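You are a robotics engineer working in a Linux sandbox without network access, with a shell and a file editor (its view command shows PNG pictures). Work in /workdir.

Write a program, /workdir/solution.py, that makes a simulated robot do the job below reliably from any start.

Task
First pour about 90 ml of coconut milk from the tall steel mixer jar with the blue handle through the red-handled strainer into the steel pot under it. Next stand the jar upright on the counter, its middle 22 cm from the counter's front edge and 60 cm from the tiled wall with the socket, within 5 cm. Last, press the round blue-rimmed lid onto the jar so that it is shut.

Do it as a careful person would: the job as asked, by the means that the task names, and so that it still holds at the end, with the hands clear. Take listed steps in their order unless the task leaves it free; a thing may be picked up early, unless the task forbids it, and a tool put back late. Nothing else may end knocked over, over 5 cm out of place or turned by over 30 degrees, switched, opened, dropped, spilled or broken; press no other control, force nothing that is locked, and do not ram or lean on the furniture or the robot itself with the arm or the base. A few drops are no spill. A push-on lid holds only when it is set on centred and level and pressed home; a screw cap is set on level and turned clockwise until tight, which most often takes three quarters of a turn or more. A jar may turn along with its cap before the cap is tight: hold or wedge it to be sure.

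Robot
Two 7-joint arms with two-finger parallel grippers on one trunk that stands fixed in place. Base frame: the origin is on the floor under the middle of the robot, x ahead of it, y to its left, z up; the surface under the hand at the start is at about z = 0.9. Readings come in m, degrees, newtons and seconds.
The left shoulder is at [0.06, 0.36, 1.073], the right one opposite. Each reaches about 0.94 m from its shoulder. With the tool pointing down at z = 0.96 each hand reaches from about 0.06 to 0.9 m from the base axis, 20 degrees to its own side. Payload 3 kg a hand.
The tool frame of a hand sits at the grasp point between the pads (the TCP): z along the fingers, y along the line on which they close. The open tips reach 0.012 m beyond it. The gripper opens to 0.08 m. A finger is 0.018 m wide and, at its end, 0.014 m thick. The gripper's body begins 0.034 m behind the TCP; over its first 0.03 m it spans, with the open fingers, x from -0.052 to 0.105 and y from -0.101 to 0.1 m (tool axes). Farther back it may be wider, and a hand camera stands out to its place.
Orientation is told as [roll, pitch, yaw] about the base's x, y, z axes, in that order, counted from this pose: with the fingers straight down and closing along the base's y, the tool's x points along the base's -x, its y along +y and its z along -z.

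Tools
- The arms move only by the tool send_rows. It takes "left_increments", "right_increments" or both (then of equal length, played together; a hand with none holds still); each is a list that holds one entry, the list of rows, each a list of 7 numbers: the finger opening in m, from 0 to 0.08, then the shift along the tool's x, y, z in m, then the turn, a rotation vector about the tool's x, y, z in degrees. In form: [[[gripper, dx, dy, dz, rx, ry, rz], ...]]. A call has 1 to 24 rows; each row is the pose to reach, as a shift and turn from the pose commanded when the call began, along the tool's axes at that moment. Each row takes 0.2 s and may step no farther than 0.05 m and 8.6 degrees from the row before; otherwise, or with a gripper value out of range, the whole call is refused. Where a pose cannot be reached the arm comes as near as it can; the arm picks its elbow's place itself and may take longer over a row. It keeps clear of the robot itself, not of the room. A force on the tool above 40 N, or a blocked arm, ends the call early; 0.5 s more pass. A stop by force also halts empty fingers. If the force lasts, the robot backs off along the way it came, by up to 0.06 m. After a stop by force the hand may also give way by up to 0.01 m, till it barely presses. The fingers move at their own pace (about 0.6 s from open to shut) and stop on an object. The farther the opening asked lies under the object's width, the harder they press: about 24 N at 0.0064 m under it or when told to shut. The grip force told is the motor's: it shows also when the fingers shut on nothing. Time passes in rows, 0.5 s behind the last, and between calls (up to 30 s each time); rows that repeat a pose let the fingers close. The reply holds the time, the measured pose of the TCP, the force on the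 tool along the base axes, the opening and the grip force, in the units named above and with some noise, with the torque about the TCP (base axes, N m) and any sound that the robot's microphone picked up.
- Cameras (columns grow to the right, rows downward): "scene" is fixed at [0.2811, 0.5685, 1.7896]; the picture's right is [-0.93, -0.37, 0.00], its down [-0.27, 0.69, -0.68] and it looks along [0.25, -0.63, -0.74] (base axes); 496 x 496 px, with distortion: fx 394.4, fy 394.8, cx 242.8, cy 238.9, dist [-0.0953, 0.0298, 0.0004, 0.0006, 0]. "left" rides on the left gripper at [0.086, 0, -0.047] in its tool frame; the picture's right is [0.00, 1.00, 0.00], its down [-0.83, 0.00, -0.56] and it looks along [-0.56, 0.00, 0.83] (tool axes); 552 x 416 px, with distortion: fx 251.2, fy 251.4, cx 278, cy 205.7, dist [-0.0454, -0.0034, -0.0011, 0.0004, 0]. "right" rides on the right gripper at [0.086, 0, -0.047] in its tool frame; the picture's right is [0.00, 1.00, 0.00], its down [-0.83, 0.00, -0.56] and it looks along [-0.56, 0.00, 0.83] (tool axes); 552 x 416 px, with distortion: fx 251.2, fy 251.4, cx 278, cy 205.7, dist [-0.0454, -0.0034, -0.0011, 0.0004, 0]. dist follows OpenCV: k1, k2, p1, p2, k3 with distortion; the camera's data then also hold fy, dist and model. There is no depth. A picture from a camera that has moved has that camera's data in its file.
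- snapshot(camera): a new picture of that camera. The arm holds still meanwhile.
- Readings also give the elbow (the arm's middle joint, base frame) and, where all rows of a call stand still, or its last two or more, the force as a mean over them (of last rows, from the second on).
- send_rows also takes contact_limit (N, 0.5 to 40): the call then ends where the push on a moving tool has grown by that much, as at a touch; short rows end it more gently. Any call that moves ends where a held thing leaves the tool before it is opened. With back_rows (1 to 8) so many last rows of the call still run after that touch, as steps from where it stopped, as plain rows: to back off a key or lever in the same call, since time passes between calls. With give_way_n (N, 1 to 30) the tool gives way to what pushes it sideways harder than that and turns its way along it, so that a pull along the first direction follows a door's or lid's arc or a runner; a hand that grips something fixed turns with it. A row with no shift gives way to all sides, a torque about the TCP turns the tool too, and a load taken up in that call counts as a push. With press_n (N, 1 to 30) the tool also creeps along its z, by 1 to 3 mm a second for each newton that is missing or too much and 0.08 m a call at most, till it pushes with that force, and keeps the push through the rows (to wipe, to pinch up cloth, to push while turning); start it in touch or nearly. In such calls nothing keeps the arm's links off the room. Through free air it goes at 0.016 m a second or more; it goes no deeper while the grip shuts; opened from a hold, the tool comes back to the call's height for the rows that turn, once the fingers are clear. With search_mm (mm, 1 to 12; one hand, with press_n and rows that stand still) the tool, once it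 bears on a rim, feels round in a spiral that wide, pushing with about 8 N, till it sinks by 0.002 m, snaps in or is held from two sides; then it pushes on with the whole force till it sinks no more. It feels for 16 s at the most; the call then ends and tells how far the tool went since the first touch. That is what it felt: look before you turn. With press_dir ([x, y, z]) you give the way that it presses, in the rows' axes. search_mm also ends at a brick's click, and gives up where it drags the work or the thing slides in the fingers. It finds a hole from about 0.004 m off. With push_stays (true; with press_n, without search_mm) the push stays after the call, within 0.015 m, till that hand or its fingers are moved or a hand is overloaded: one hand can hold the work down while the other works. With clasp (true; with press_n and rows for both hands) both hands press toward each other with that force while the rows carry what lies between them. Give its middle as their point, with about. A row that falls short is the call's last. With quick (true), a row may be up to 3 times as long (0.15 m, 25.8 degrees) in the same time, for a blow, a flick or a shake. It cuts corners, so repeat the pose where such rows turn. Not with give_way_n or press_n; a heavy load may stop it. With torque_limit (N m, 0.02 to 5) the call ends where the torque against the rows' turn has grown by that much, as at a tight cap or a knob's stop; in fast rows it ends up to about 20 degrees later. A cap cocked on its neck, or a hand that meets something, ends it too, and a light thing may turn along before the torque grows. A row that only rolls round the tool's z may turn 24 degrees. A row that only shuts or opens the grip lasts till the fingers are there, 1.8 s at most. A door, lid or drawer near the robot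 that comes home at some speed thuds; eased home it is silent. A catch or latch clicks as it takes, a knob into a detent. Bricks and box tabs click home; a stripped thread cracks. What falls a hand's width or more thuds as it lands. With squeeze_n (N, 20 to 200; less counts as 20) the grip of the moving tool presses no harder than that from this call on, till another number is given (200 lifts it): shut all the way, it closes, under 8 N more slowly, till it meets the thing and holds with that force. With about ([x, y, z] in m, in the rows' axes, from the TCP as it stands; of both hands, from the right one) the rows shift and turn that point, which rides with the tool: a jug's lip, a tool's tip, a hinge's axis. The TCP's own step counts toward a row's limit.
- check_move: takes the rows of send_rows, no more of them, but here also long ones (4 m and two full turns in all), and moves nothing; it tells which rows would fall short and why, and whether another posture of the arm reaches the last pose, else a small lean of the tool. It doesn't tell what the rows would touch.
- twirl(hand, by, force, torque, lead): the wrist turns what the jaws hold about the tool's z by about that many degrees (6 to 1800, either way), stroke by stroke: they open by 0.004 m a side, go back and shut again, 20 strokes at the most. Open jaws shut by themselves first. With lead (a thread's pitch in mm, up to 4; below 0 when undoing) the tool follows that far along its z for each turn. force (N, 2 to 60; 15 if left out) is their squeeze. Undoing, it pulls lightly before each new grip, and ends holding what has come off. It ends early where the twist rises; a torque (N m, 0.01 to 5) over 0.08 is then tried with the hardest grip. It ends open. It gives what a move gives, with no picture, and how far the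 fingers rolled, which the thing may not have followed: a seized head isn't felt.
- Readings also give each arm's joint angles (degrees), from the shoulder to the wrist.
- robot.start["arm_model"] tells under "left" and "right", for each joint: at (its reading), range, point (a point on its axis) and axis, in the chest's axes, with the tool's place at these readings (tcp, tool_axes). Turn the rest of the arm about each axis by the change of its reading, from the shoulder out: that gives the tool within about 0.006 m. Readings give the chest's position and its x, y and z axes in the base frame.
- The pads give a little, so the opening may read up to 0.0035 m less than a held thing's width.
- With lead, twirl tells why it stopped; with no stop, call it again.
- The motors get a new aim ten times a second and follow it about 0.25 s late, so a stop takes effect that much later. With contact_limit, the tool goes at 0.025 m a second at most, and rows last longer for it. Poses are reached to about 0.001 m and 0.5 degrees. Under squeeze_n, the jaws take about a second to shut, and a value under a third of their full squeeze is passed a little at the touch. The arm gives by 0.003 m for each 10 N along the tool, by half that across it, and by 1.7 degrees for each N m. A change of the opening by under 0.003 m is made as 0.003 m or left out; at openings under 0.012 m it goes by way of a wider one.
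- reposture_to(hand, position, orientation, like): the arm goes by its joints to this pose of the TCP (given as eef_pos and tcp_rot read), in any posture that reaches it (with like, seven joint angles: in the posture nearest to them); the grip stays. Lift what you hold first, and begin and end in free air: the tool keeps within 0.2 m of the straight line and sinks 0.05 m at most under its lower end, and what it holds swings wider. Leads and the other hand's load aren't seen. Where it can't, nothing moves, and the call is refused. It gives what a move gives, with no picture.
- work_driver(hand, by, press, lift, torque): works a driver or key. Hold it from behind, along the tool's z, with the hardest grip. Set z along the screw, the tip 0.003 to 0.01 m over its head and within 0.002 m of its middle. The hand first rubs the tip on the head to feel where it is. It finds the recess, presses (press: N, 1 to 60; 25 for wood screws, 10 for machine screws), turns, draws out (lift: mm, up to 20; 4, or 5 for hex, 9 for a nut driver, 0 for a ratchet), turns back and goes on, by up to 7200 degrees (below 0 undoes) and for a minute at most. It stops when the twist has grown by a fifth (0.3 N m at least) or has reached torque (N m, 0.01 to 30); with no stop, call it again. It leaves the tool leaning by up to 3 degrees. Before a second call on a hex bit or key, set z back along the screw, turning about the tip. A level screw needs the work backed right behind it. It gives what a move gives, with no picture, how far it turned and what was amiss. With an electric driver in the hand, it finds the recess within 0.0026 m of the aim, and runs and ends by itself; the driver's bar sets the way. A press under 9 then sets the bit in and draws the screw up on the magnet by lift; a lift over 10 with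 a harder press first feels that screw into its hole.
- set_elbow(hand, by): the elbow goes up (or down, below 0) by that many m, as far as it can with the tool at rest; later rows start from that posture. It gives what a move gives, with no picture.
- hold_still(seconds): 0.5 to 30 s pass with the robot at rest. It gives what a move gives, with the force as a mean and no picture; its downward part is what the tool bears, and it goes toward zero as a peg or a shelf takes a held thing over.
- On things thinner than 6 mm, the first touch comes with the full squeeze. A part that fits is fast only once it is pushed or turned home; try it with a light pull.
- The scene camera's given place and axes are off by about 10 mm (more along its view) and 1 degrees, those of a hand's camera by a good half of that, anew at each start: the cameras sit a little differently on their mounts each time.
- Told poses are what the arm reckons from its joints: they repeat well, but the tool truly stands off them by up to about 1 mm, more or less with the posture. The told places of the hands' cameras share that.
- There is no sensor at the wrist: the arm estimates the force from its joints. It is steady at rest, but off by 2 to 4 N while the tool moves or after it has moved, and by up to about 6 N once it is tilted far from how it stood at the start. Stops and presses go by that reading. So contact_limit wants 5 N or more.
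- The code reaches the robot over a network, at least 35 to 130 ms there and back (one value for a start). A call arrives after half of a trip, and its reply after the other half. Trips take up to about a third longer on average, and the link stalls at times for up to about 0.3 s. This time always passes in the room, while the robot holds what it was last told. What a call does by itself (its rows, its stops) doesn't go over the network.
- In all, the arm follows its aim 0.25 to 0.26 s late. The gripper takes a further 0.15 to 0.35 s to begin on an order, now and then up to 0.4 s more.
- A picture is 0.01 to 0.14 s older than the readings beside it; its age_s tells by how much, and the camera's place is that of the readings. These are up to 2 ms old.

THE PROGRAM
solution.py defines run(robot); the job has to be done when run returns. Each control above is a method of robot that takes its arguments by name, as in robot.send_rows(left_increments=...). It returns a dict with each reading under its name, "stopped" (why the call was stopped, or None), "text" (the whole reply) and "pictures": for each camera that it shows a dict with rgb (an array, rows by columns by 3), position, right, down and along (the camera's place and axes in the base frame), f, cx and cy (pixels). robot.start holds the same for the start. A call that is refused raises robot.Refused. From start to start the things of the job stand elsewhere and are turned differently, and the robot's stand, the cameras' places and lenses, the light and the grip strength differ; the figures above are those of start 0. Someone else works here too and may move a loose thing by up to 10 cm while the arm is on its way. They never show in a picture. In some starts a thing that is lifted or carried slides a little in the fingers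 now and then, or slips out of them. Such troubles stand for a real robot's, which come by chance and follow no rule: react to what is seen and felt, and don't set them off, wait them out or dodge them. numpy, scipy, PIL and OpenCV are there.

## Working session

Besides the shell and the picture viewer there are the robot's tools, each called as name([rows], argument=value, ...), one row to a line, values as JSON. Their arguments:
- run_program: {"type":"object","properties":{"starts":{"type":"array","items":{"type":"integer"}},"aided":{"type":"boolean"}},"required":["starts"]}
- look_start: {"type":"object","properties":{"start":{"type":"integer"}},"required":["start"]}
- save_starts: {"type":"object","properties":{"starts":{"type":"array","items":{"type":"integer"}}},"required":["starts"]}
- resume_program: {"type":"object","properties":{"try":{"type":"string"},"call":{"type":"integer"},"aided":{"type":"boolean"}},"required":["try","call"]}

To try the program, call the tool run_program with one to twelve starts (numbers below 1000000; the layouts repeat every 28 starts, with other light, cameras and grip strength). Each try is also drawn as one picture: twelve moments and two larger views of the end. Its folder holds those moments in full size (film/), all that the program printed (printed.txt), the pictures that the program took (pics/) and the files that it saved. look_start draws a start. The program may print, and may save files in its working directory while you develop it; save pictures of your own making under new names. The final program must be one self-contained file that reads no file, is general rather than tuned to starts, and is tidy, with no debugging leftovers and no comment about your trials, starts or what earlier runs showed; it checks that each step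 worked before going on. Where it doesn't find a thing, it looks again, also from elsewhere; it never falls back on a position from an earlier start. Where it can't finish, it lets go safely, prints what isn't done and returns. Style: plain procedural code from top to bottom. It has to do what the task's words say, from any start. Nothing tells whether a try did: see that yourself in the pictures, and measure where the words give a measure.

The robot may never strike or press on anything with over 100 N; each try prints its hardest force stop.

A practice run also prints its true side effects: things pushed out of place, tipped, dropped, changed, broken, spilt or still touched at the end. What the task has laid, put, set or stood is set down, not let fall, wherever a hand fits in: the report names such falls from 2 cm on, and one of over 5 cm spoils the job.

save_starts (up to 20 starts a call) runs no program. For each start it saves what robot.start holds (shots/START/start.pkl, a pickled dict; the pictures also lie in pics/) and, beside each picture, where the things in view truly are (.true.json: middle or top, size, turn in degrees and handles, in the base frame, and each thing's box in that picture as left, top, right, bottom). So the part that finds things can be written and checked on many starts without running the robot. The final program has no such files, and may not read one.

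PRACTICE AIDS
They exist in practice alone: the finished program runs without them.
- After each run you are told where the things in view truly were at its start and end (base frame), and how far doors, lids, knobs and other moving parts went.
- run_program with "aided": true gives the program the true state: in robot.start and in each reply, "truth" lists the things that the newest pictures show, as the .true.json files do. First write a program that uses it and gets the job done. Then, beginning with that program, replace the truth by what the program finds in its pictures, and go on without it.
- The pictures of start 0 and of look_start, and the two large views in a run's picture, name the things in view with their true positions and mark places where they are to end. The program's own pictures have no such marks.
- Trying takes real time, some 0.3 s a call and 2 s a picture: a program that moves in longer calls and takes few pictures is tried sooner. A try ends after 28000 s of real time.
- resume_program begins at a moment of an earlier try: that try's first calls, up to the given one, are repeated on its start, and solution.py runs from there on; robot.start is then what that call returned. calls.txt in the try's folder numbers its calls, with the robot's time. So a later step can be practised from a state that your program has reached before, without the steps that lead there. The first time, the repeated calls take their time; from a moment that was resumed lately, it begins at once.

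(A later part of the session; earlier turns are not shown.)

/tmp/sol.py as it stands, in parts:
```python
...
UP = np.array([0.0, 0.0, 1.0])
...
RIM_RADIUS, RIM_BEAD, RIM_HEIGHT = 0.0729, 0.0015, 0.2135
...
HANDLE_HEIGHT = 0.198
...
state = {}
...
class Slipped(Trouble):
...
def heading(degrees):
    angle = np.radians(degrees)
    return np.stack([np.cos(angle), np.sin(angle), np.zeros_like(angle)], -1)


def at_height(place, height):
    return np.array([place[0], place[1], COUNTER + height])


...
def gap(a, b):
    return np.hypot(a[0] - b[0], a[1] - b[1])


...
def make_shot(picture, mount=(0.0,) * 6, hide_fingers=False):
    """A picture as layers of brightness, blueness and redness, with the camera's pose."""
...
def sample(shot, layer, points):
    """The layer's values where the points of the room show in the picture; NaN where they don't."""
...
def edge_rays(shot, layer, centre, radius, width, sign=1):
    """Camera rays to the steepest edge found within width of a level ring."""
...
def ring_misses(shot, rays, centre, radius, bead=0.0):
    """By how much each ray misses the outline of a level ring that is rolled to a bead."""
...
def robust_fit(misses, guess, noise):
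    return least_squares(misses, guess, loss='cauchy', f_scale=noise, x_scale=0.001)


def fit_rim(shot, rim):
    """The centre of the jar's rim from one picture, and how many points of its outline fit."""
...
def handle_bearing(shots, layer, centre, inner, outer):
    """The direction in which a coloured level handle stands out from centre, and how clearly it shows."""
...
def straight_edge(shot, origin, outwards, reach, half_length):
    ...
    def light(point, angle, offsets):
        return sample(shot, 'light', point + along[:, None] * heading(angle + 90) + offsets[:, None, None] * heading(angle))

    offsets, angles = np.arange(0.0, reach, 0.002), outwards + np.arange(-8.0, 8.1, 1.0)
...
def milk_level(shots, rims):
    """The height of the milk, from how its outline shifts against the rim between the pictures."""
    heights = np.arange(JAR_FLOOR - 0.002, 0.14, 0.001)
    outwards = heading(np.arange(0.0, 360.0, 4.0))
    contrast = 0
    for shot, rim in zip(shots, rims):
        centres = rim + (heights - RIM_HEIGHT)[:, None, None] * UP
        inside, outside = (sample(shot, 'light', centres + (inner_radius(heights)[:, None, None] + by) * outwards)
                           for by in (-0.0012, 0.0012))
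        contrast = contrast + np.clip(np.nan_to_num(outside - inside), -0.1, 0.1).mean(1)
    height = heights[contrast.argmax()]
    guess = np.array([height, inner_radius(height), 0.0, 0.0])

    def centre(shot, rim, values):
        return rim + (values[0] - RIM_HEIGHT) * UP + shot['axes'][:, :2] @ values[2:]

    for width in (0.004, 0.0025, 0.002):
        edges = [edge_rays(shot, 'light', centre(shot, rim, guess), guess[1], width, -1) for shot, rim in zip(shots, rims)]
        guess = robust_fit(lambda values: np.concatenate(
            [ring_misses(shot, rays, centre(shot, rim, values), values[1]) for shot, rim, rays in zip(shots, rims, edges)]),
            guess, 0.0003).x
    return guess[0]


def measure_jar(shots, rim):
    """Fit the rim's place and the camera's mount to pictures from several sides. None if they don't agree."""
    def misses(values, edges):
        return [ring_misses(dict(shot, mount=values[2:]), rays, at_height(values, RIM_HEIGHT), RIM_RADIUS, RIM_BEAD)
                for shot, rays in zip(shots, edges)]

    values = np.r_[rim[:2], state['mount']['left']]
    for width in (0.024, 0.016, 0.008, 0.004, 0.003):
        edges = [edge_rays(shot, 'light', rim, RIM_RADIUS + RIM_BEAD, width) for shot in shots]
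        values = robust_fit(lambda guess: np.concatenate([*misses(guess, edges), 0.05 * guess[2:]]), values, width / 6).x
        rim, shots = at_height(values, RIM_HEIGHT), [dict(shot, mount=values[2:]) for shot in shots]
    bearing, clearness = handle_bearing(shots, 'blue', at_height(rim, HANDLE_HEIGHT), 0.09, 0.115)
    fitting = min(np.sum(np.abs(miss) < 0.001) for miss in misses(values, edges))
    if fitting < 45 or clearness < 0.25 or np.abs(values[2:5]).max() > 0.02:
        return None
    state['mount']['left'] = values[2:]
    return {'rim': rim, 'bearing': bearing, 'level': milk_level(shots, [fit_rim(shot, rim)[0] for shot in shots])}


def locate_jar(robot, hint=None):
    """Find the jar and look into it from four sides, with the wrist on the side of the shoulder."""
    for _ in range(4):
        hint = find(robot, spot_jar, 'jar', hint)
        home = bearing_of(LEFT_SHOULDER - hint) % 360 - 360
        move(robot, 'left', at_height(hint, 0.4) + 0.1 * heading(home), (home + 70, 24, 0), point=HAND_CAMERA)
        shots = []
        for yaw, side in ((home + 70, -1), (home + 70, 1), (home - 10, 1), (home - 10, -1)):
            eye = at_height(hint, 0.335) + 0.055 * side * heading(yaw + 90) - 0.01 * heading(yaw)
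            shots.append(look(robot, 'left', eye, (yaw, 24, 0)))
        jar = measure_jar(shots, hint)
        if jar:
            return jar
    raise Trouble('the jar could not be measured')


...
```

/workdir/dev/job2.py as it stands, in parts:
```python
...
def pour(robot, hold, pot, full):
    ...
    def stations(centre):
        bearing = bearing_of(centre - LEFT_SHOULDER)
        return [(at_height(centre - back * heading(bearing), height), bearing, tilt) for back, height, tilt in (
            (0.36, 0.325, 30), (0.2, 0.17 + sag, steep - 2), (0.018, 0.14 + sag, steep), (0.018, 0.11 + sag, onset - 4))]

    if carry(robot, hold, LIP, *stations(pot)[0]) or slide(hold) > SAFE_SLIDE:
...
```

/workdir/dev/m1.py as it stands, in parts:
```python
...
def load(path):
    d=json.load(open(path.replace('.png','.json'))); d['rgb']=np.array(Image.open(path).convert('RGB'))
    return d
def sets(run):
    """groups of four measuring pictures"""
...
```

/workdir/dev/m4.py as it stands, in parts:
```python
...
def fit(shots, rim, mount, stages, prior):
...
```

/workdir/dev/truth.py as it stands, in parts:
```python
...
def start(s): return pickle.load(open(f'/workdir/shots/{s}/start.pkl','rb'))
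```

```bash
cd /workdir; mkdir -p dev/old; for f in core job job2; do cp dev/$f.py dev/old/${f}_v21.py; done
python - <<'EOF'
import re
p='dev/job.py'; s=open(p).read()
a=s.index('def measure_jar(shots, rim):'); b=s.index('def locate_jar(')
new='''def fit_mount(shots, values, widths):
    """Fit the rim's x and y and the camera's mount to the pictures. Gives these values and each picture's misses."""
    def misses(guess):
        return [ring_misses(dict(shot, mount=guess[2:]), rays, at_height(guess, RIM_HEIGHT), RIM_RADIUS, RIM_BEAD)
                for shot, rays in zip(shots, edges)]

    for width in widths:
        rim = at_height(values, RIM_HEIGHT)
        edges = [edge_rays(dict(shot, mount=values[2:]), 'light', rim, RIM_RADIUS + RIM_BEAD, width) for shot in shots]
        values = robust_fit(lambda guess: np.concatenate([*misses(guess), 0.05 * guess[2:]]), values, width / 6).x
    return values, misses(values)


def measure_jar(shots, rim):
    """The rim's place, the handle's bearing and the milk's level from four pictures. None if they don't agree.

    The coarse fit leaves out each picture in turn, so that a false edge in one of them can't lead it astray."""
    guess = np.r_[rim[:2], state['mount']['left']]
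    coarse = [fit_mount(three, guess, (0.024, 0.016, 0.008, 0.004))[0] for three in itertools.combinations(shots, 3)]
    values, misses = max((fit_mount(shots, values, (0.004, 0.003)) for values in coarse),
                         key=lambda fit: np.sum(np.abs(np.concatenate(fit[1])) < 0.0003))
    rim, shots = at_height(values, RIM_HEIGHT), [dict(shot, mount=values[2:]) for shot in shots]
    bearing, clearness = handle_bearing(shots, 'blue', at_height(rim, HANDLE_HEIGHT), 0.09, 0.115)
    fitting = min(np.sum(np.abs(miss) < 0.001) for miss in misses)
    if fitting < 45 or clearness < 0.25 or np.abs(values[2:5]).max() > 0.02:
        return None
    state['mount']['left'] = values[2:]
    return {'rim': rim, 'bearing': bearing, 'level': milk_level(shots, [fit_rim(shot, rim)[0] for shot in shots])}


'''
s=s[:a]+new+s[b:]
old=s[s.index("    def centre(shot, rim, values):"):s.index("    return guess[0]\n")]
new='''    def centre(shot, rim, values):
        return rim + (values[0] - RIM_HEIGHT) * UP + shot['axes'][:, :2] @ values[2:]

    def misses(values):
        return np.concatenate([ring_misses(shot, rays, centre(shot, rim, values), values[1])
                               for shot, rim, rays in zip(shots, rims, edges)])

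    for width in (0.004, 0.0025, 0.002):
        edges = [edge_rays(shot, 'light', centre(shot, rim, guess), guess[1], width, -1)
                 for shot, rim in zip(shots, rims)]
        guess = robust_fit(misses, guess, 0.0003).x
'''
s=s.replace(old,new)
open(p,'w').write(s)
p='dev/core.py'; s=open(p).read()
s=s.replace("""        return sample(shot, 'light', point + along[:, None] * heading(angle + 90) + offsets[:, None, None] * heading(angle))
""","""        line = point + along[:, None] * heading(angle + 90)
        return sample(shot, 'light', line + offsets[:, None, None] * heading(angle))
""")
open(p,'w').write(s)
EOF
cat dev/core.py dev/job.py dev/job2.py > /tmp/sol.py
cat > dev/m6.py <<'EOF'
from m1 import *
import os, pickle, time; os.chdir('/workdir')
from multiprocessing import Pool
def one(a):
    run,k,s=a
    pics=[load(f) for f in s]; shots=[make_shot(p,np.zeros(6),True) for p in pics]
    g=np.array([p['position'] for p in pics]).mean(0)
    al=np.mean([np.array(p['down'])*-1 for p in pics],0); al[2]=0
    rim=np.r_[(g+0.01*al)[:2],1.1135]
    state['mount']={'left':np.zeros(6)}
    t=time.process_time(); j=measure_jar(shots,rim)
    return run,k,j,state['mount']['left'],time.process_time()-t
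if __name__=='__main__':
    jobs=[(r,k,s) for r in sorted(glob.glob('runs/01[6-9]_*')+glob.glob('runs/02[0-3]*')) for k,s in enumerate(sets(r))]
    with Pool() as p: res=p.map(one,jobs)
    old={(r,k):o['now'] for r,k,o in pickle.load(open('/tmp/m4.pkl','rb'))}
    d=[]
    for run,k,j,m,t in res:
        o=old[run,k]
        if j is None: print(run,k,'None','old fitting',o and o[2],'%.1f s'%t); continue
        d.append((1000*abs(m-o[0][2:])[3:].max(),1000*abs(j['level']-o[3]),1000*gap(j['rim'],o[0]),t))
        if d[-1][0]>2 or d[-1][1]>0.3: print(run,k,np.round(d[-1],2),round(1000*j['level'],2),np.round(1000*m,1))
    print(np.percentile(d,[50,90,100],axis=0).round(2))
EOF
cd dev; OMP_NUM_THREADS=1 python m6.py
```

```text
runs/020_start2 3 None old fitting 23 0.9 s
runs/020_start2 4 None old fitting 23 0.8 s
runs/020_start2 5 None old fitting 24 0.9 s
runs/020_start2 6 None old fitting 26 1.0 s
runs/020_start21 0 [ 1.58  0.48 35.42  0.77] 59.53 [ 4.8 -9.6  1.  -4.2  2.2  3.4]
runs/022_start21 0 None old fitting 21 0.9 s
runs/022_start25 0 None old fitting 10 1.0 s
runs/023_start118 0 [3.500e+00 2.000e-02 3.758e+01 8.100e-01] 59.04 [-6.9 -1.9  4.7  2.  -3.4 -9.1]
runs/023_start119 0 [24.69  0.96  0.41  0.49] 57.03 [ -2.1   5.6   1.3 -17.   -7.   -2.5]
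[[ 0.    0.    0.    0.38]
 [ 0.07  0.    0.    0.51]
 [24.69  0.96 37.58  0.81]]
```

```bash
cd /workdir; cat > dev/m7.py <<'EOF'
from m1 import *
import os, pickle, time, ast; os.chdir('/workdir')
from multiprocessing import Pool
def one(run):
    L=open(run+'/log.txt').read().split('\n')
    try:
        hint=np.array(ast.literal_eval([l for l in L if "find ('jar'" in l][0].split(' ',2)[2])[1])
        true=np.array(ast.literal_eval([l for l in L if "measure_jar ({" in l][0].split(' ',2)[2])[0]['rim'])
    except Exception: return None
    S=sets(run)
    if not S: return None
    pics=[load(f) for f in S[0]]; shots=[make_shot(p,np.zeros(6),True) for p in pics]
    g=np.array([p['position'] for p in pics]).mean(0)
    out=''
    for off in [(0,0)]+[0.008*heading(a)[:2] for a in (0,90,180,270)]+[0.016*heading(a)[:2] for a in (0,90,180,270)]:
        state['mount']={'left':np.zeros(6)}
        j=measure_jar(shots,hint+np.r_[off,0])
        out+='.' if j and gap(j['rim'],true)<0.002 else ('X' if j else 'n')
    return run[5:],np.round(1000*(hint-true)[:2]),np.round(1000*(g-hint)[:2]),out
if __name__=='__main__':
    with Pool() as p: res=p.map(one,sorted(glob.glob('runs/02[0-3]*')))
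    for r in res:
        if r: print(*r)
EOF
cd dev; OMP_NUM_THREADS=1 python m7.py
```

```text
020_start10 [ 1. -3.] [ 7. -2.] .........
020_start13 [3. 2.] [ 7. -2.] .........
020_start16 [4. 0.] [ 7. -1.] .........
020_start19 [-6. -4.] [ 7. -3.] .........
020_start2 [-7.  5.] [ 7. -2.] .........
020_start21 [-1. -9.] [ 7. -1.] .....n...
020_start4 [-4.  2.] [ 8. -1.] .........
020_start9 [-5.  3.] [ 7. -2.] .........
022_start11 [ 6. -4.] [ 7. -2.] .........
022_start13 [2. 2.] [ 7. -2.] .........
022_start15 [-10.   0.] [ 8. -1.] .......n.
022_start17 [2. 2.] [ 8. -1.] .........
022_start2 [-7.  5.] [ 7. -1.] .........
022_start21 [-1. -9.] [ 7. -1.] .........
022_start25 [  8. -10.] [ 7. -2.] .....n...
022_start5 [-1. -3.] [ 8. -1.] .........
023_start102 [-5. -1.] [ 8. -0.] .........
023_start107 [-0. -1.] [ 7. -2.] .........
023_start108 [-4.  0.] [ 8. -1.] .........
023_start11 [ 6. -4.] [ 6. -2.] .........
023_start111 [ 2. -1.] [ 6. -3.] .........
023_start112 [-6.  0.] [ 7. -1.] .........
023_start113 [-4. -1.] [ 7. -2.] .........
023_start115 [-5.  5.] [ 7. -1.] .........
023_start118 [5. 6.] [ 7. -1.] .....nn..
023_start119 [-5. 11.] [ 8. -2.] .........
023_start120 [-3.  2.] [ 8. -1.] .........
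023_start124 [ 2. -1.] [ 8. -2.] .........
```

```bash
cd /workdir; cat dev/core.py dev/job.py dev/job2.py > solution.py; python - <<'EOF'
import ast,re,collections
s=open('solution.py').read(); t=ast.parse(s)
defined=[]
for n in t.body:
    if isinstance(n,(ast.FunctionDef,ast.ClassDef)): defined.append(n.name)
    elif isinstance(n,ast.Assign): defined+=[x.id for x in ast.walk(n.targets[0]) if isinstance(x,ast.Name)]
use=collections.Counter(x.id for x in ast.walk(t) if isinstance(x,ast.Name) and isinstance(x.ctx,ast.Load))
print('unused',[d for d in defined if not use[d]])
print('long',[(i+1,len(l)) for i,l in enumerate(s.split('\n')) if len(l)>120])
print(len(s.split('\n')), re.findall(r'open\(|print\(|truth|pickle',s))
EOF
awk 'length>120{print NR": "$0}' solution.py
```

```text
unused ['run']
long [(189, 121), (609, 121), (776, 121)]
794 ['print(']
189:     """Centres of level rings at that height, best first. An edge is (radius, 1 if the layer falls outwards, else -1)."""
609:             (0.36, 0.325, 30), (0.2, 0.17 + sag, steep - 2), (0.018, 0.14 + sag, steep), (0.018, 0.11 + sag, onset - 4))]
776:                  mount={'left': np.zeros(6), 'right': np.zeros(6)}, scenes=[make_shot(robot.start['pictures']['scene'])])
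```

```bash
cd /workdir; python - <<'EOF'
def rep(p,a,b):
    s=open(p).read(); assert s.count(a)==1,(p,a); open(p,'w').write(s.replace(a,b))
rep('dev/core.py','''    """Centres of level rings at that height, best first. An edge is (radius, 1 if the layer falls outwards, else -1)."""
''','''    """Centres of level rings at that height, best first.

    An edge is (radius, sign): 1 if the layer falls outwards there, -1 if it rises."""
''')
rep('dev/job2.py','''        return [(at_height(centre - back * heading(bearing), height), bearing, tilt) for back, height, tilt in (
            (0.36, 0.325, 30), (0.2, 0.17 + sag, steep - 2), (0.018, 0.14 + sag, steep), (0.018, 0.11 + sag, onset - 4))]
''','''        way = [(0.36, 0.325, 30), (0.2, 0.17 + sag, steep - 2),
               (0.018, 0.14 + sag, steep), (0.018, 0.11 + sag, onset - 4)]
        return [(at_height(centre - back * heading(bearing), height), bearing, tilt) for back, height, tilt in way]
''')
rep('dev/job2.py','''                 mount={'left': np.zeros(6), 'right': np.zeros(6)}, scenes=[make_shot(robot.start['pictures']['scene'])])
''','''                 mount={'left': np.zeros(6), 'right': np.zeros(6)},
                 scenes=[make_shot(robot.start['pictures']['scene'])])
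''')
EOF
cat dev/core.py dev/job.py dev/job2.py > solution.py; python -c "import solution"; rm -rf __pycache__; awk 'length>120{print NR": "$0}' solution.py; md5sum solution.py
```

```text
6154098b04b96340e5ecdbc7d6161cab  solution.py
```

run_program(starts=[1018,2023,3024,4027,5001,6006,7008,8012,9014,10020,11003,12009])

```text
start 1018: the program ran to its end; ended at 214 s after 158 calls; force stops 0; side effects: none; picture: runs/024_start1018/film.png
truly, at the start (base frame, m): mixer jar middle [0.444, 0.013, 1.008], turned -92.0 degrees; steel pot middle [0.863, 0.211, 0.95], turned -90.0 degrees; black granite counter top [0.75, 0.15, 0.9], turned -90.0 degrees; steel tumbler middle [0.694, -0.237, 0.953], turned -90.0 degrees; mixer jar lid middle [0.41, 0.25, 0.925], turned -90.0 degrees; mixer speed dial middle [0.874, -0.106, 0.989], turned to -0.0 degrees (shut 0.0, open 105.0)
truly, at the end (base frame, m): mixer jar middle [0.491, -0.038, 1.008], turned 40.0 degrees; steel pot middle [0.863, 0.211, 0.95], turned -90.0 degrees; black granite counter top [0.75, 0.15, 0.9], turned -90.0 degrees; socket switch middle [0.532, -0.63, 1.109], turned to 8.0 degrees (shut -8.0, open 8.0); peeled garlic clove middle [0.56, -0.379, 0.908]; mixer plug middle [0.61, -0.623, 1.11], turned 180.0 degrees; garlic bowl middle [0.57, -0.38, 0.912], turned -90.0 degrees; peeled garlic clove middle [0.58, -0.381, 0.908]; top right counter unit drawer middle [0.503, -0.395, 0.779], slid to 0.0 (shut 0.0, open 0.475); mixer jar lid middle [0.472, -0.054, 1.132], turned -89.0 degrees
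truly, parts that move: mixer speed dial turns from 0 (shut) to 105 (open) degrees: -0 at the start, -0 to -0 on the way, -0 at the end; top right counter unit drawer slides from 0 (shut) to 475 (open) mm: 0 at the start, 0 to 0 on the way, 0 at the end; socket switch turns from -8 (shut) to 8 (open) degrees: 8 at the start, 8 to 8 on the way, 8 at the end; mixer reset button slides from 0 (shut) to 3 (open) mm: -0 at the start, -0 to -0 on the way, -0 at the end; mixer coupler turns from 0 (shut) to 360 (open) degrees: -0 at the start, -0 to -0 on the way, -0 at the end

start 2023: the program ran to its end; ended at 283 s after 201 calls; force stops 0; side effects: none; picture: runs/024_start2023/film.png
truly, at the start (base frame, m): mixer jar middle [0.388, 0.01, 1.008], turned -160.0 degrees; steel pot middle [0.813, 0.161, 0.95], turned -90.0 degrees; black granite counter top [0.7, 0.1, 0.9], turned -90.0 degrees; chilli paste bowl middle [0.535, 0.297, 0.918], turned -90.0 degrees; steel tumbler middle [0.644, -0.287, 0.953], turned -90.0 degrees; square bowl middle [0.641, 0.317, 0.932], turned -78.0 degrees; mixer jar lid middle [0.36, 0.2, 0.925], turned -90.0 degrees; square plate middle [0.596, 0.356, 0.908], turned -85.0 degrees
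truly, at the end (base frame, m): mixer jar middle [0.442, -0.081, 1.008], turned 41.0 degrees; steel pot middle [0.813, 0.161, 0.95], turned -90.0 degrees; black granite counter top [0.7, 0.1, 0.9], turned -90.0 degrees; socket switch middle [0.482, -0.68, 1.109], turned to 8.0 degrees (shut -8.0, open 8.0); peeled garlic clove middle [0.51, -0.428, 0.908]; mixer plug middle [0.56, -0.673, 1.11], turned -180.0 degrees; garlic bowl middle [0.52, -0.43, 0.912], turned -90.0 degrees; peeled garlic clove middle [0.53, -0.431, 0.908]; mixer jar lid middle [0.423, -0.097, 1.132], turned -90.0 degrees; steel tumbler middle [0.644, -0.287, 0.953], turned -90.0 degrees; chilli paste bowl middle [0.535, 0.297, 0.918], turned -90.0 degrees
truly, parts that move: socket switch turns from -8 (shut) to 8 (open) degrees: 8 at the start, 8 to 8 on the way, 8 at the end; mixer speed dial turns from 0 (shut) to 105 (open) degrees: -0 at the start, -0 to -0 on the way, -0 at the end; mixer reset button slides from 0 (shut) to 3 (open) mm: -0 at the start, -0 to -0 on the way, -0 at the end; mixer coupler turns from 0 (shut) to 360 (open) degrees: -0 at the start, -0 to -0 on the way, -0 at the end

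start 3024: the program ran to its end; ended at 253 s after 188 calls; force stops 0; side effects: none; picture: runs/024_start3024/film.png
truly, at the start (base frame, m): mixer jar middle [0.411, -0.024, 1.008], turned -84.0 degrees; steel pot middle [0.813, 0.161, 0.95], turned -90.0 degrees; black granite counter top [0.7, 0.1, 0.9], turned -90.0 degrees; square bowl middle [0.641, 0.317, 0.932], turned -78.0 degrees; chilli paste bowl middle [0.535, 0.297, 0.918], turned -90.0 degrees; square plate middle [0.596, 0.356, 0.908], turned -85.0 degrees; measuring jug middle [0.6, 0.635, 0.972], turned -110.0 degrees; strainer middle [0.747, 0.106, 0.976], turned -139.0 degrees; coconut pulp middle [0.811, 0.16, 0.967]; mixer jar lid middle [0.36, 0.2, 0.925], turned -90.0 degrees; steel tumbler middle [0.644, -0.287, 0.953], turned -90.0 degrees
truly, at the end (base frame, m): mixer jar middle [0.438, -0.092, 1.008], turned 40.0 degrees; steel pot middle [0.813, 0.161, 0.95], turned -90.0 degrees; black granite counter top [0.7, 0.1, 0.9], turned -90.0 degrees; mixer plug middle [0.56, -0.673, 1.11], turned -180.0 degrees; peeled garlic clove middle [0.51, -0.428, 0.908]; garlic bowl middle [0.52, -0.43, 0.912], turned -90.0 degrees; peeled garlic clove middle [0.53, -0.431, 0.908]; top right counter unit drawer middle [0.453, -0.445, 0.779], slid to 0.0 (shut 0.0, open 0.475); mixer jar lid middle [0.418, -0.108, 1.132], turned -89.0 degrees; steel tumbler middle [0.644, -0.287, 0.953], turned -90.0 degrees; chilli paste bowl middle [0.535, 0.297, 0.918], turned -90.0 degrees
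truly, parts that move: socket switch turns from -8 (shut) to 8 (open) degrees: 8 at the start, 8 to 8 on the way, 8 at the end; mixer speed dial turns from 0 (shut) to 105 (open) degrees: -0 at the start, -0 to -0 on the way, -0 at the end; mixer reset button slides from 0 (shut) to 3 (open) mm: -0 at the start, -0 to -0 on the way, -0 at the end; mixer coupler turns from 0 (shut) to 360 (open) degrees: -0 at the start, -0 to -0 on the way, -0 at the end; top right counter unit drawer slides from 0 (shut) to 475 (open) mm: 0 at the start, 0 to 0 on the way, 0 at the end

start 4027: the program ran to its end; ended at 211 s after 157 calls; force stops 0; side effects: none; picture: runs/024_start4027/film.png
truly, at the start (base frame, m): mixer jar middle [0.39, 0.007, 1.008], turned -74.0 degrees; steel pot middle [0.813, 0.211, 0.95], turned -90.0 degrees; black granite counter top [0.7, 0.15, 0.9], turned -90.0 degrees; square bowl middle [0.641, 0.367, 0.932], turned -79.0 degrees; steel tumbler middle [0.644, -0.237, 0.953], turned -90.0 degrees; chilli paste bowl middle [0.535, 0.347, 0.918], turned -90.0 degrees; square plate middle [0.596, 0.406, 0.908], turned -85.0 degrees; strainer middle [0.747, 0.156, 0.976], turned -139.0 degrees
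truly, at the end (base frame, m): mixer jar middle [0.439, -0.031, 1.008], turned 40.0 degrees; steel pot middle [0.813, 0.211, 0.95], turned -90.0 degrees; black granite counter top [0.7, 0.15, 0.9], turned -90.0 degrees; socket switch middle [0.482, -0.63, 1.109], turned to 8.0 degrees (shut -8.0, open 8.0); peeled garlic clove middle [0.51, -0.378, 0.908]; mixer plug middle [0.56, -0.623, 1.11], turned 180.0 degrees; garlic bowl middle [0.52, -0.38, 0.912], turned -90.0 degrees; peeled garlic clove middle [0.53, -0.381, 0.908]; top right counter unit drawer middle [0.453, -0.395, 0.779], slid to 0.0 (shut 0.0, open 0.475); mixer jar lid middle [0.42, -0.047, 1.132], turned -90.0 degrees; steel tumbler middle [0.644, -0.237, 0.953], turned -90.0 degrees; chilli paste bowl middle [0.535, 0.347, 0.918], turned -90.0 degrees
truly, parts that move: socket switch turns from -8 (shut) to 8 (open) degrees: 8 at the start, 8 to 8 on the way, 8 at the end; mixer speed dial turns from 0 (shut) to 105 (open) degrees: -0 at the start, -0 to -0 on the way, -0 at the end; mixer reset button slides from 0 (shut) to 3 (open) mm: -0 at the start, -0 to -0 on the way, -0 at the end; mixer coupler turns from 0 (shut) to 360 (open) degrees: -0 at the start, -0 to -0 on the way, -0 at the end; top right counter unit drawer slides from 0 (shut) to 475 (open) mm: 0 at the start, 0 to 0 on the way, 0 at the end

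start 5001: the program ran to its end; ended at 208 s after 157 calls; force stops 0; side effects: none; picture: runs/024_start5001/film.png
truly, at the start (base frame, m): mixer jar middle [0.425, -0.023, 1.008], turned -115.0 degrees; steel pot middle [0.813, 0.161, 0.95], turned -90.0 degrees; black granite counter top [0.7, 0.1, 0.9], turned -90.0 degrees; strainer middle [0.747, 0.106, 0.976], turned -139.0 degrees; square bowl middle [0.641, 0.317, 0.932], turned -79.0 degrees; chilli paste bowl middle [0.535, 0.297, 0.918], turned -90.0 degrees; coconut pulp middle [0.811, 0.16, 0.967]; square plate middle [0.596, 0.356, 0.908], turned -85.0 degrees
truly, at the end (base frame, m): mixer jar middle [0.443, -0.095, 1.008], turned 41.0 degrees; steel pot middle [0.813, 0.161, 0.95], turned -90.0 degrees; black granite counter top [0.7, 0.1, 0.9], turned -90.0 degrees; mixer plug middle [0.56, -0.673, 1.11], turned 180.0 degrees; peeled garlic clove middle [0.51, -0.428, 0.908]; garlic bowl middle [0.52, -0.43, 0.912], turned -90.0 degrees; peeled garlic clove middle [0.53, -0.431, 0.908]; mixer jar lid middle [0.425, -0.112, 1.132], turned -89.0 degrees; steel tumbler middle [0.644, -0.287, 0.953], turned -90.0 degrees; chilli paste bowl middle [0.535, 0.297, 0.918], turned -90.0 degrees
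truly, parts that move: socket switch turns from -8 (shut) to 8 (open) degrees: 8 at the start, 8 to 8 on the way, 8 at the end; mixer speed dial turns from 0 (shut) to 105 (open) degrees: -0 at the start, -0 to -0 on the way, -0 at the end; mixer coupler turns from 0 (shut) to 360 (open) degrees: -0 at the start, -0 to -0 on the way, -0 at the end; mixer reset button slides from 0 (shut) to 3 (open) mm: -0 at the start, -0 to -0 on the way, -0 at the end

start 6006: the program ran to its end; ended at 208 s after 155 calls; force stops 0; side effects: none; picture: runs/024_start6006/film.png
truly, at the start (base frame, m): mixer jar middle [0.391, -0.028, 1.008], turned -73.0 degrees; steel pot middle [0.813, 0.161, 0.95], turned -90.0 degrees; black granite counter top [0.7, 0.1, 0.9], turned -90.0 degrees; steel tumbler middle [0.644, -0.287, 0.953], turned -90.0 degrees; mixer speed dial middle [0.824, -0.156, 0.989], turned to -0.0 degrees (shut 0.0, open 105.0); chilli paste bowl middle [0.535, 0.297, 0.918], turned -90.0 degrees
truly, at the end (base frame, m): mixer jar middle [0.444, -0.088, 1.008], turned 39.0 degrees; steel pot middle [0.813, 0.161, 0.95], turned -90.0 degrees; black granite counter top [0.7, 0.1, 0.9], turned -90.0 degrees; socket switch middle [0.482, -0.68, 1.109], turned to 8.0 degrees (shut -8.0, open 8.0); mixer plug middle [0.56, -0.673, 1.11], turned 180.0 degrees; peeled garlic clove middle [0.51, -0.428, 0.908]; garlic bowl middle [0.52, -0.43, 0.912], turned -90.0 degrees; peeled garlic clove middle [0.53, -0.431, 0.908]; mixer jar lid middle [0.424, -0.103, 1.132], turned -90.0 degrees; steel tumbler middle [0.644, -0.287, 0.953], turned -90.0 degrees; chilli paste bowl middle [0.535, 0.297, 0.918], turned -90.0 degrees
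truly, parts that move: mixer speed dial turns from 0 (shut) to 105 (open) degrees: -0 at the start, -0 to -0 on the way, -0 at the end; socket switch turns from -8 (shut) to 8 (open) degrees: 8 at the start, 8 to 8 on the way, 8 at the end; mixer reset button slides from 0 (shut) to 3 (open) mm: -0 at the start, -0 to -0 on the way, -0 at the end; mixer coupler turns from 0 (shut) to 360 (open) degrees: -0 at the start, -0 to -0 on the way, -0 at the end

start 7008: the program ran to its end; ended at 766 s after 571 calls; force stops 0; side effects: none; picture: runs/024_start7008/film.png
truly, at the start (base frame, m): mixer jar middle [0.413, 0.06, 1.008], turned -16.0 degrees; steel pot middle [0.813, 0.211, 0.95], turned -90.0 degrees; black granite counter top [0.7, 0.15, 0.9], turned -90.0 degrees; square bowl middle [0.641, 0.367, 0.932], turned -78.0 degrees; chilli paste bowl middle [0.535, 0.347, 0.918], turned -90.0 degrees; square plate middle [0.596, 0.406, 0.908], turned -85.0 degrees; measuring jug middle [0.6, 0.685, 0.972], turned -110.0 degrees; steel tumbler middle [0.644, -0.237, 0.953], turned -90.0 degrees
truly, at the end (base frame, m): mixer jar middle [0.368, 0.277, 1.008], turned 45.0 degrees; steel pot middle [0.813, 0.211, 0.95], turned -90.0 degrees; black granite counter top [0.7, 0.15, 0.9], turned -90.0 degrees; mixer jar lid middle [0.35, 0.259, 1.132], turned -85.0 degrees; socket switch middle [0.482, -0.63, 1.109], turned to 8.0 degrees (shut -8.0, open 8.0); mixer plug middle [0.56, -0.623, 1.11], turned -180.0 degrees; peeled garlic clove middle [0.51, -0.378, 0.908]; garlic bowl middle [0.52, -0.38, 0.912], turned -90.0 degrees; peeled garlic clove middle [0.53, -0.381, 0.908]; top right counter unit drawer middle [0.453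, -0.395, 0.779], slid to 0.0 (shut 0.0, open 0.475); chilli paste bowl middle [0.535, 0.347, 0.918], turned -90.0 degrees; steel tumbler middle [0.644, -0.237, 0.953], turned -90.0 degrees; square bowl middle [0.641, 0.367, 0.932], turned -78.0 degrees
truly, parts that move: socket switch turns from -8 (shut) to 8 (open) degrees: 8 at the start, 8 to 8 on the way, 8 at the end; mixer speed dial turns from 0 (shut) to 105 (open) degrees: -0 at the start, -0 to -0 on the way, -0 at the end; mixer reset button slides from 0 (shut) to 3 (open) mm: -0 at the start, -0 to -0 on the way, -0 at the end; mixer coupler turns from 0 (shut) to 360 (open) degrees: -0 at the start, -0 to -0 on the way, -0 at the end; top right counter unit drawer slides from 0 (shut) to 475 (open) mm: 0 at the start, 0 to 0 on the way, 0 at the end
Not done: shutting the jar (the lid would not snap on).

start 8012: the program ran to its end; ended at 157 s after 118 calls; force stops 0; side effects: jar tipped; spilled 14 ml or g; something was spilt; picture: runs/024_start8012/film.png
truly, at the start (base frame, m): mixer jar middle [0.423, -0.017, 1.008], turned -158.0 degrees; steel pot middle [0.813, 0.161, 0.95], turned -90.0 degrees; black granite counter top [0.7, 0.1, 0.9], turned -90.0 degrees; steel tumbler middle [0.644, -0.287, 0.953], turned -90.0 degrees; square bowl middle [0.641, 0.317, 0.932], turned -79.0 degrees; chilli paste bowl middle [0.535, 0.297, 0.918], turned -90.0 degrees; strainer middle [0.747, 0.106, 0.976], turned -139.0 degrees; square plate middle [0.596, 0.356, 0.908], turned -85.0 degrees; coconut pulp middle [0.811, 0.16, 0.967]; jar safety pin middle [0.892, -0.17, 1.079], slid to -0.0 (shut 0.0, open 0.004); mixer speed dial middle [0.824, -0.156, 0.989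], turned to -0.0 degrees (shut 0.0, open 105.0); mixer jar lid middle [0.36, 0.2, 0.925], turned -90.0 degrees; mixer coupler middle [0.928, -0.202, 1.084], turned to -0.0 degrees (shut 0.0, open 360.0); peeled garlic clove middle [0.51, -0.428, 0.908]; garlic bowl middle [0.52, -0.43, 0.912], turned -90.0 degrees; peeled garlic clove middle [0.53, -0.431, 0.908]
truly, at the end (base frame, m): mixer jar middle [0.407, -0.123, 0.994], turned -110.0 degrees; steel pot middle [0.813, 0.161, 0.95], turned -90.0 degrees; black granite counter top [0.7, 0.1, 0.9], turned -90.0 degrees; mixer plug middle [0.56, -0.673, 1.11], turned 180.0 degrees; peeled garlic clove middle [0.51, -0.428, 0.908]; garlic bowl middle [0.52, -0.43, 0.912], turned -90.0 degrees; peeled garlic clove middle [0.53, -0.431, 0.908]; top right counter unit drawer middle [0.453, -0.445, 0.779], slid to 0.0 (shut 0.0, open 0.475); steel tumbler middle [0.644, -0.287, 0.953], turned -90.0 degrees
truly, parts that move: jar safety pin slides from 0 (shut) to 4 (open) mm: -0 at the start, -0 to -0 on the way, -0 at the end; mixer speed dial turns from 0 (shut) to 105 (open) degrees: -0 at the start, -0 to -0 on the way, -0 at the end; mixer coupler turns from 0 (shut) to 360 (open) degrees: -0 at the start, -0 to -0 on the way, -0 at the end; socket switch turns from -8 (shut) to 8 (open) degrees: 8 at the start, 8 to 8 on the way, 8 at the end; top right counter unit drawer slides from 0 (shut) to 475 (open) mm: 0 at the start, 0 to 0 on the way, 0 at the end
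Not done: pouring the milk, standing the jar at its place, shutting the jar (the jar is nowhere to be seen).

start 9014: the program ran to its end; ended at 770 s after 572 calls; force stops 0; side effects: none; picture: runs/024_start9014/film.png
truly, at the start (base frame, m): mixer jar middle [0.419, -0.025, 1.008], turned -6.0 degrees; steel pot middle [0.813, 0.161, 0.95], turned -90.0 degrees; black granite counter top [0.7, 0.1, 0.9], turned -90.0 degrees; steel tumbler middle [0.644, -0.287, 0.953], turned -90.0 degrees; peeled garlic clove middle [0.51, -0.428, 0.908]; garlic bowl middle [0.52, -0.43, 0.912], turned -90.0 degrees; peeled garlic clove middle [0.53, -0.431, 0.908]; mixer speed dial middle [0.824, -0.156, 0.989], turned to -0.0 degrees (shut 0.0, open 105.0); chilli paste bowl middle [0.535, 0.297, 0.918], turned -90.0 degrees; strainer middle [0.747, 0.106, 0.976], turned -139.0 degrees
truly, at the end (base frame, m): mixer jar middle [0.371, 0.222, 1.008], turned 44.0 degrees; steel pot middle [0.813, 0.161, 0.95], turned -90.0 degrees; black granite counter top [0.7, 0.1, 0.9], turned -90.0 degrees; mixer jar lid middle [0.353, 0.205, 1.132], turned -87.0 degrees; mixer plug middle [0.56, -0.673, 1.11], turned 180.0 degrees; peeled garlic clove middle [0.51, -0.428, 0.908]; garlic bowl middle [0.52, -0.43, 0.912], turned -90.0 degrees; peeled garlic clove middle [0.53, -0.431, 0.908]; chilli paste bowl middle [0.535, 0.297, 0.918], turned -90.0 degrees; steel tumbler middle [0.644, -0.287, 0.953], turned -90.0 degrees
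truly, parts that move: mixer speed dial turns from 0 (shut) to 105 (open) degrees: -0 at the start, -0 to -0 on the way, -0 at the end; socket switch turns from -8 (shut) to 8 (open) degrees: 8 at the start, 8 to 8 on the way, 8 at the end; mixer reset button slides from 0 (shut) to 3 (open) mm: -0 at the start, -0 to -0 on the way, -0 at the end; mixer coupler turns from 0 (shut) to 360 (open) degrees: -0 at the start, -0 to -0 on the way, -0 at the end
Not done: shutting the jar (the lid would not snap on).

start 10020: the program ran to its end; ended at 214 s after 159 calls; force stops 0; side effects: none; picture: runs/024_start10020/film.png
truly, at the start (base frame, m): mixer jar middle [0.409, -0.016, 1.008], turned -97.0 degrees; steel pot middle [0.813, 0.161, 0.95], turned -90.0 degrees; black granite counter top [0.7, 0.1, 0.9], turned -90.0 degrees; steel tumbler middle [0.644, -0.287, 0.953], turned -90.0 degrees; chilli paste bowl middle [0.535, 0.297, 0.918], turned -90.0 degrees; square bowl middle [0.641, 0.317, 0.932], turned -79.0 degrees
truly, at the end (base frame, m): mixer jar middle [0.442, -0.078, 1.008], turned 40.0 degrees; steel pot middle [0.813, 0.161, 0.95], turned -90.0 degrees; black granite counter top [0.7, 0.1, 0.9], turned -90.0 degrees; socket switch middle [0.482, -0.68, 1.109], turned to 8.0 degrees (shut -8.0, open 8.0); peeled garlic clove middle [0.51, -0.428, 0.908]; mixer plug middle [0.56, -0.673, 1.11], turned 180.0 degrees; garlic bowl middle [0.52, -0.43, 0.912], turned -90.0 degrees; peeled garlic clove middle [0.53, -0.431, 0.908]; top right counter unit drawer middle [0.453, -0.445, 0.779], slid to 0.0 (shut 0.0, open 0.475); mixer jar lid middle [0.423, -0.094, 1.132], turned -90.0 degrees; steel tumbler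 middle [0.644, -0.287, 0.953], turned -90.0 degrees; chilli paste bowl middle [0.535, 0.297, 0.918], turned -90.0 degrees
truly, parts that move: socket switch turns from -8 (shut) to 8 (open) degrees: 8 at the start, 8 to 8 on the way, 8 at the end; mixer speed dial turns from 0 (shut) to 105 (open) degrees: -0 at the start, -0 to -0 on the way, -0 at the end; top right counter unit drawer slides from 0 (shut) to 475 (open) mm: 0 at the start, 0 to 0 on the way, 0 at the end; mixer reset button slides from 0 (shut) to 3 (open) mm: -0 at the start, -0 to -0 on the way, -0 at the end; mixer coupler turns from 0 (shut) to 360 (open) degrees: -0 at the start, -0 to -0 on the way, -0 at the end

start 11003: the program ran to its end; ended at 214 s after 154 calls; force stops 0; side effects: none; picture: runs/024_start11003/film.png
truly, at the start (base frame, m): mixer jar middle [0.397, -0.049, 1.008], turned -62.0 degrees; steel pot middle [0.813, 0.161, 0.95], turned -90.0 degrees; black granite counter top [0.7, 0.1, 0.9], turned -90.0 degrees; chilli paste bowl middle [0.535, 0.297, 0.918], turned -90.0 degrees; strainer middle [0.747, 0.106, 0.976], turned -139.0 degrees; square bowl middle [0.641, 0.317, 0.932], turned -78.0 degrees; mixer jar lid middle [0.36, 0.2, 0.925], turned -90.0 degrees; square plate middle [0.596, 0.356, 0.908], turned -85.0 degrees; coconut pulp middle [0.811, 0.16, 0.967]; steel tumbler middle [0.644, -0.287, 0.953], turned -90.0 degrees
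truly, at the end (base frame, m): mixer jar middle [0.443, -0.079, 1.008], turned 39.0 degrees; steel pot middle [0.813, 0.161, 0.95], turned -90.0 degrees; black granite counter top [0.7, 0.1, 0.9], turned -90.0 degrees; socket switch middle [0.482, -0.68, 1.109], turned to 8.0 degrees (shut -8.0, open 8.0); peeled garlic clove middle [0.51, -0.428, 0.908]; garlic bowl middle [0.52, -0.43, 0.912], turned -90.0 degrees; mixer plug middle [0.56, -0.673, 1.11], turned -180.0 degrees; peeled garlic clove middle [0.53, -0.431, 0.908]; mixer jar lid middle [0.424, -0.095, 1.132], turned -90.0 degrees; steel tumbler middle [0.644, -0.287, 0.953], turned -90.0 degrees; chilli paste bowl middle [0.535, 0.297, 0.918], turned -90.0 degrees
truly, parts that move: socket switch turns from -8 (shut) to 8 (open) degrees: 8 at the start, 8 to 8 on the way, 8 at the end; mixer speed dial turns from 0 (shut) to 105 (open) degrees: -0 at the start, -0 to -0 on the way, -0 at the end; mixer reset button slides from 0 (shut) to 3 (open) mm: -0 at the start, -0 to -0 on the way, -0 at the end; mixer coupler turns from 0 (shut) to 360 (open) degrees: -0 at the start, -0 to -0 on the way, -0 at the end

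start 12009: the program ran to its end; ended at 221 s after 163 calls; force stops 0; side effects: none; picture: runs/024_start12009/film.png
truly, at the start (base frame, m): mixer jar middle [0.419, -0.02, 1.008], turned -87.0 degrees; steel pot middle [0.813, 0.161, 0.95], turned -90.0 degrees; black granite counter top [0.7, 0.1, 0.9], turned -90.0 degrees; square bowl middle [0.641, 0.317, 0.932], turned -79.0 degrees; chilli paste bowl middle [0.535, 0.297, 0.918], turned -90.0 degrees; square plate middle [0.596, 0.356, 0.908], turned -85.0 degrees; strainer middle [0.747, 0.106, 0.976], turned -139.0 degrees; steel tumbler middle [0.644, -0.287, 0.953], turned -90.0 degrees; coconut pulp middle [0.811, 0.16, 0.967]; mixer speed dial middle [0.824, -0.156, 0.989], turned to -0.0 degrees (shut 0.0, open 105.0); mixer jar lid middle [0.36, 0.2, 0.925], turned -90.0 degrees
truly, at the end (base frame, m): mixer jar middle [0.44, -0.088, 1.008], turned 39.0 degrees; steel pot middle [0.813, 0.161, 0.95], turned -90.0 degrees; black granite counter top [0.7, 0.1, 0.9], turned -90.0 degrees; mixer plug middle [0.56, -0.673, 1.11], turned 180.0 degrees; peeled garlic clove middle [0.51, -0.428, 0.908]; garlic bowl middle [0.52, -0.43, 0.912], turned -90.0 degrees; peeled garlic clove middle [0.53, -0.431, 0.908]; mixer jar lid middle [0.42, -0.104, 1.132], turned -90.0 degrees; steel tumbler middle [0.644, -0.287, 0.953], turned -90.0 degrees; chilli paste bowl middle [0.535, 0.297, 0.918], turned -90.0 degrees
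truly, parts that move: mixer speed dial turns from 0 (shut) to 105 (open) degrees: -0 at the start, -0 to -0 on the way, -0 at the end; socket switch turns from -8 (shut) to 8 (open) degrees: 8 at the start, 8 to 8 on the way, 8 at the end; mixer reset button slides from 0 (shut) to 3 (open) mm: -0 at the start, -0 to -0 on the way, -0 at the end; mixer coupler turns from 0 (shut) to 360 (open) degrees: -0 at the start, -0 to -0 on the way, -0 at the end
```

```bash
cd /workdir; sed -n 118,185p runs/024_start9014/calls.txt | tr '\n' ';'; echo; ls runs/024_start9014/film; echo; sed -n 84,100p runs/024_start8012/calls.txt | tr '\n' ';'; ls runs/024_start8012/pics | grep png | tr '\n' ' '; cat dev/x1.py | head -40
```

```text
118 154.0 s hold_still;119 154.1 s snapshot;120 158.6 s send_rows;121 162.6 s send_rows;122 163.6 s hold_still;123 163.6 s snapshot;124 165.5 s send_rows;125 166.5 s hold_still;126 166.6 s snapshot;127 168.3 s send_rows;128 169.3 s hold_still;129 169.4 s snapshot;130 171.7 s send_rows;131 172.8 s hold_still;132 172.8 s snapshot;133 175.2 s send_rows;134 177.4 s send_rows;135 179.1 s send_rows;136 180.2 s hold_still;137 180.2 s snapshot;138 182.4 s send_rows;139 183.5 s hold_still;140 183.5 s snapshot;141 186.4 s send_rows;142 187.4 s hold_still;143 187.4 s snapshot;144 188.9 s send_rows;145 189.9 s hold_still;146 190.0 s snapshot;147 193.0 s send_rows;148 195.5 s send_rows;149 198.1 s send_rows;150 200.6 s send_rows;151 201.7 s hold_still;152 201.8 s snapshot;153 202.8 s send_rows;154 203.8 s hold_still;155 203.9 s snapshot;156 205.6 s send_rows;157 208.2 s send_rows;158 210.8 s send_rows;159 213.3 s send_rows;160 214.3 s hold_still;161 214.4 s snapshot;162 215.4 s send_rows;163 216.5 s hold_still;164 216.5 s snapshot;165 218.2 s send_rows;166 220.8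 s send_rows;167 223.3 s send_rows;168 225.9 s send_rows;169 226.9 s hold_still;170 227.0 s snapshot;171 228.0 s send_rows;172 229.1 s hold_still;173 229.2 s snapshot;174 230.8 s send_rows;175 233.4 s send_rows;176 236.0 s send_rows;177 238.5 s send_rows;178 239.6 s hold_still;179 239.6 s snapshot;180 240.7 s send_rows;181 241.7 s hold_still;182 241.8 s snapshot;183 243.6 s send_rows;184 246.2 s send_rows;185 248.7 s send_rows;
00_0s.png
01_39s.png
02_65s.png
03_98s.png
04_132s.png
05_193s.png
06_240s.png
07_331s.png
08_411s.png
09_567s.png
10_664s.png
11_770s.png

84 108.6 s send_rows;85 112.0 s send_rows;86 115.1 s send_rows;87 116.2 s hold_still;88 116.2 s snapshot;89 117.4 s send_rows;90 120.1 s send_rows;91 121.2 s hold_still;92 121.2 s snapshot;93 123.2 s send_rows;94 125.1 s send_rows;95 125.2 s snapshot;96 126.7 s send_rows;97 128.7 s send_rows;98 129.4 s send_rows;99 134.6 s send_rows;100 135.6 s hold_still;000_left.png 000_right.png 000_scene.png 004_right.png 008_right.png 013_left.png 016_left.png 021_left.png 024_left.png 028_left.png 031_left.png 037_left.png 040_left.png 044_left.png 050_left.png 055_left.png 058_left.png 061_left.png 063_left.png 066_left.png 068_left.png 074_left.png 079_left.png 082_left.png 086_left.png 089_left.png 094_left.png 098_left.png 105_left.png 110_left.png 113_left.png 121_left.png 124_left.png 128_left.png 131_left.png 135_left.png 138_left.png 

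def run(robot):
    state.update(reading=robot.start, opening={'left': ON_JAR, 'right': OPEN}, mount={'left': np.zeros(6), 'right': np.zeros(6)})
    rest(robot, 1.0)
    position, attitude = tool_pose('left')
    shot, back = snap(robot, 'left', False), tool_axes(attitude).T
    state['camera on tool'] = {'place': back @ (shot['place'] - position), 'axes': back @ shot['axes']}
    def show(tag):
        r = state['reading']
        _note(tag, r['t'], 'F', r['left_finger_force'], r['left_opening'], r['left_contact_force'], r['left_wrist_torque'], r['left_joint angles'], _r(tool_pose('left')[1], 1))
    show('held')
    for opening, opts in ((0.047, {}), (0.04, {}), (0.0, {}), (0.0, {'squeeze_n': 100}), (0.0, {'squeeze_n': 200}), (0.047, {})):
        send(robot, 'left', [[opening, 0, 0, 0, 0, 0, 0]] * 8, **opts); show((opening, opts))
    hold = {'side': 1, 'bearing': -108.5663, 'upright': -0.2018, 'lean': 1.0592, 'stripe': np.array([0.0195, 0.0005])}
    check_hold(robot, hold)
    pot = np.array([0.812, 0.16, 1.0])
    onset = 76.8; steep = 69.8
    sag = JAR_HEIGHT * np.cos(np.radians(steep + 4))
    bearing = bearing_of(pot - LEFT_SHOULDER)
    st = [(at_height(pot - back * heading(bearing), height), bearing, tilt) for back, height, tilt in (
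            (0.36, 0.325, 30), (0.2, 0.17 + sag, steep - 2), (0.018, 0.14 + sag, steep), (0.018, 0.11 + sag, onset - 4))]
    position, attitude = tool_pose('left')
    prev = (position + tool_axes(attitude) @ jar_point(hold, *LIP), hold['bearing'], 0)
    for k, s in enumerate(st + st[2::-1]):
        n = 8 if k != 3 and k != 4 else 2
        for i in range(1, n + 1):
            f = i / n
            carry(robot, hold, LIP, *[a + f * (b - a) for a, b in zip(prev, s)], step=0.008, turn=1.5)
            show((k, i))
        prev = s
```

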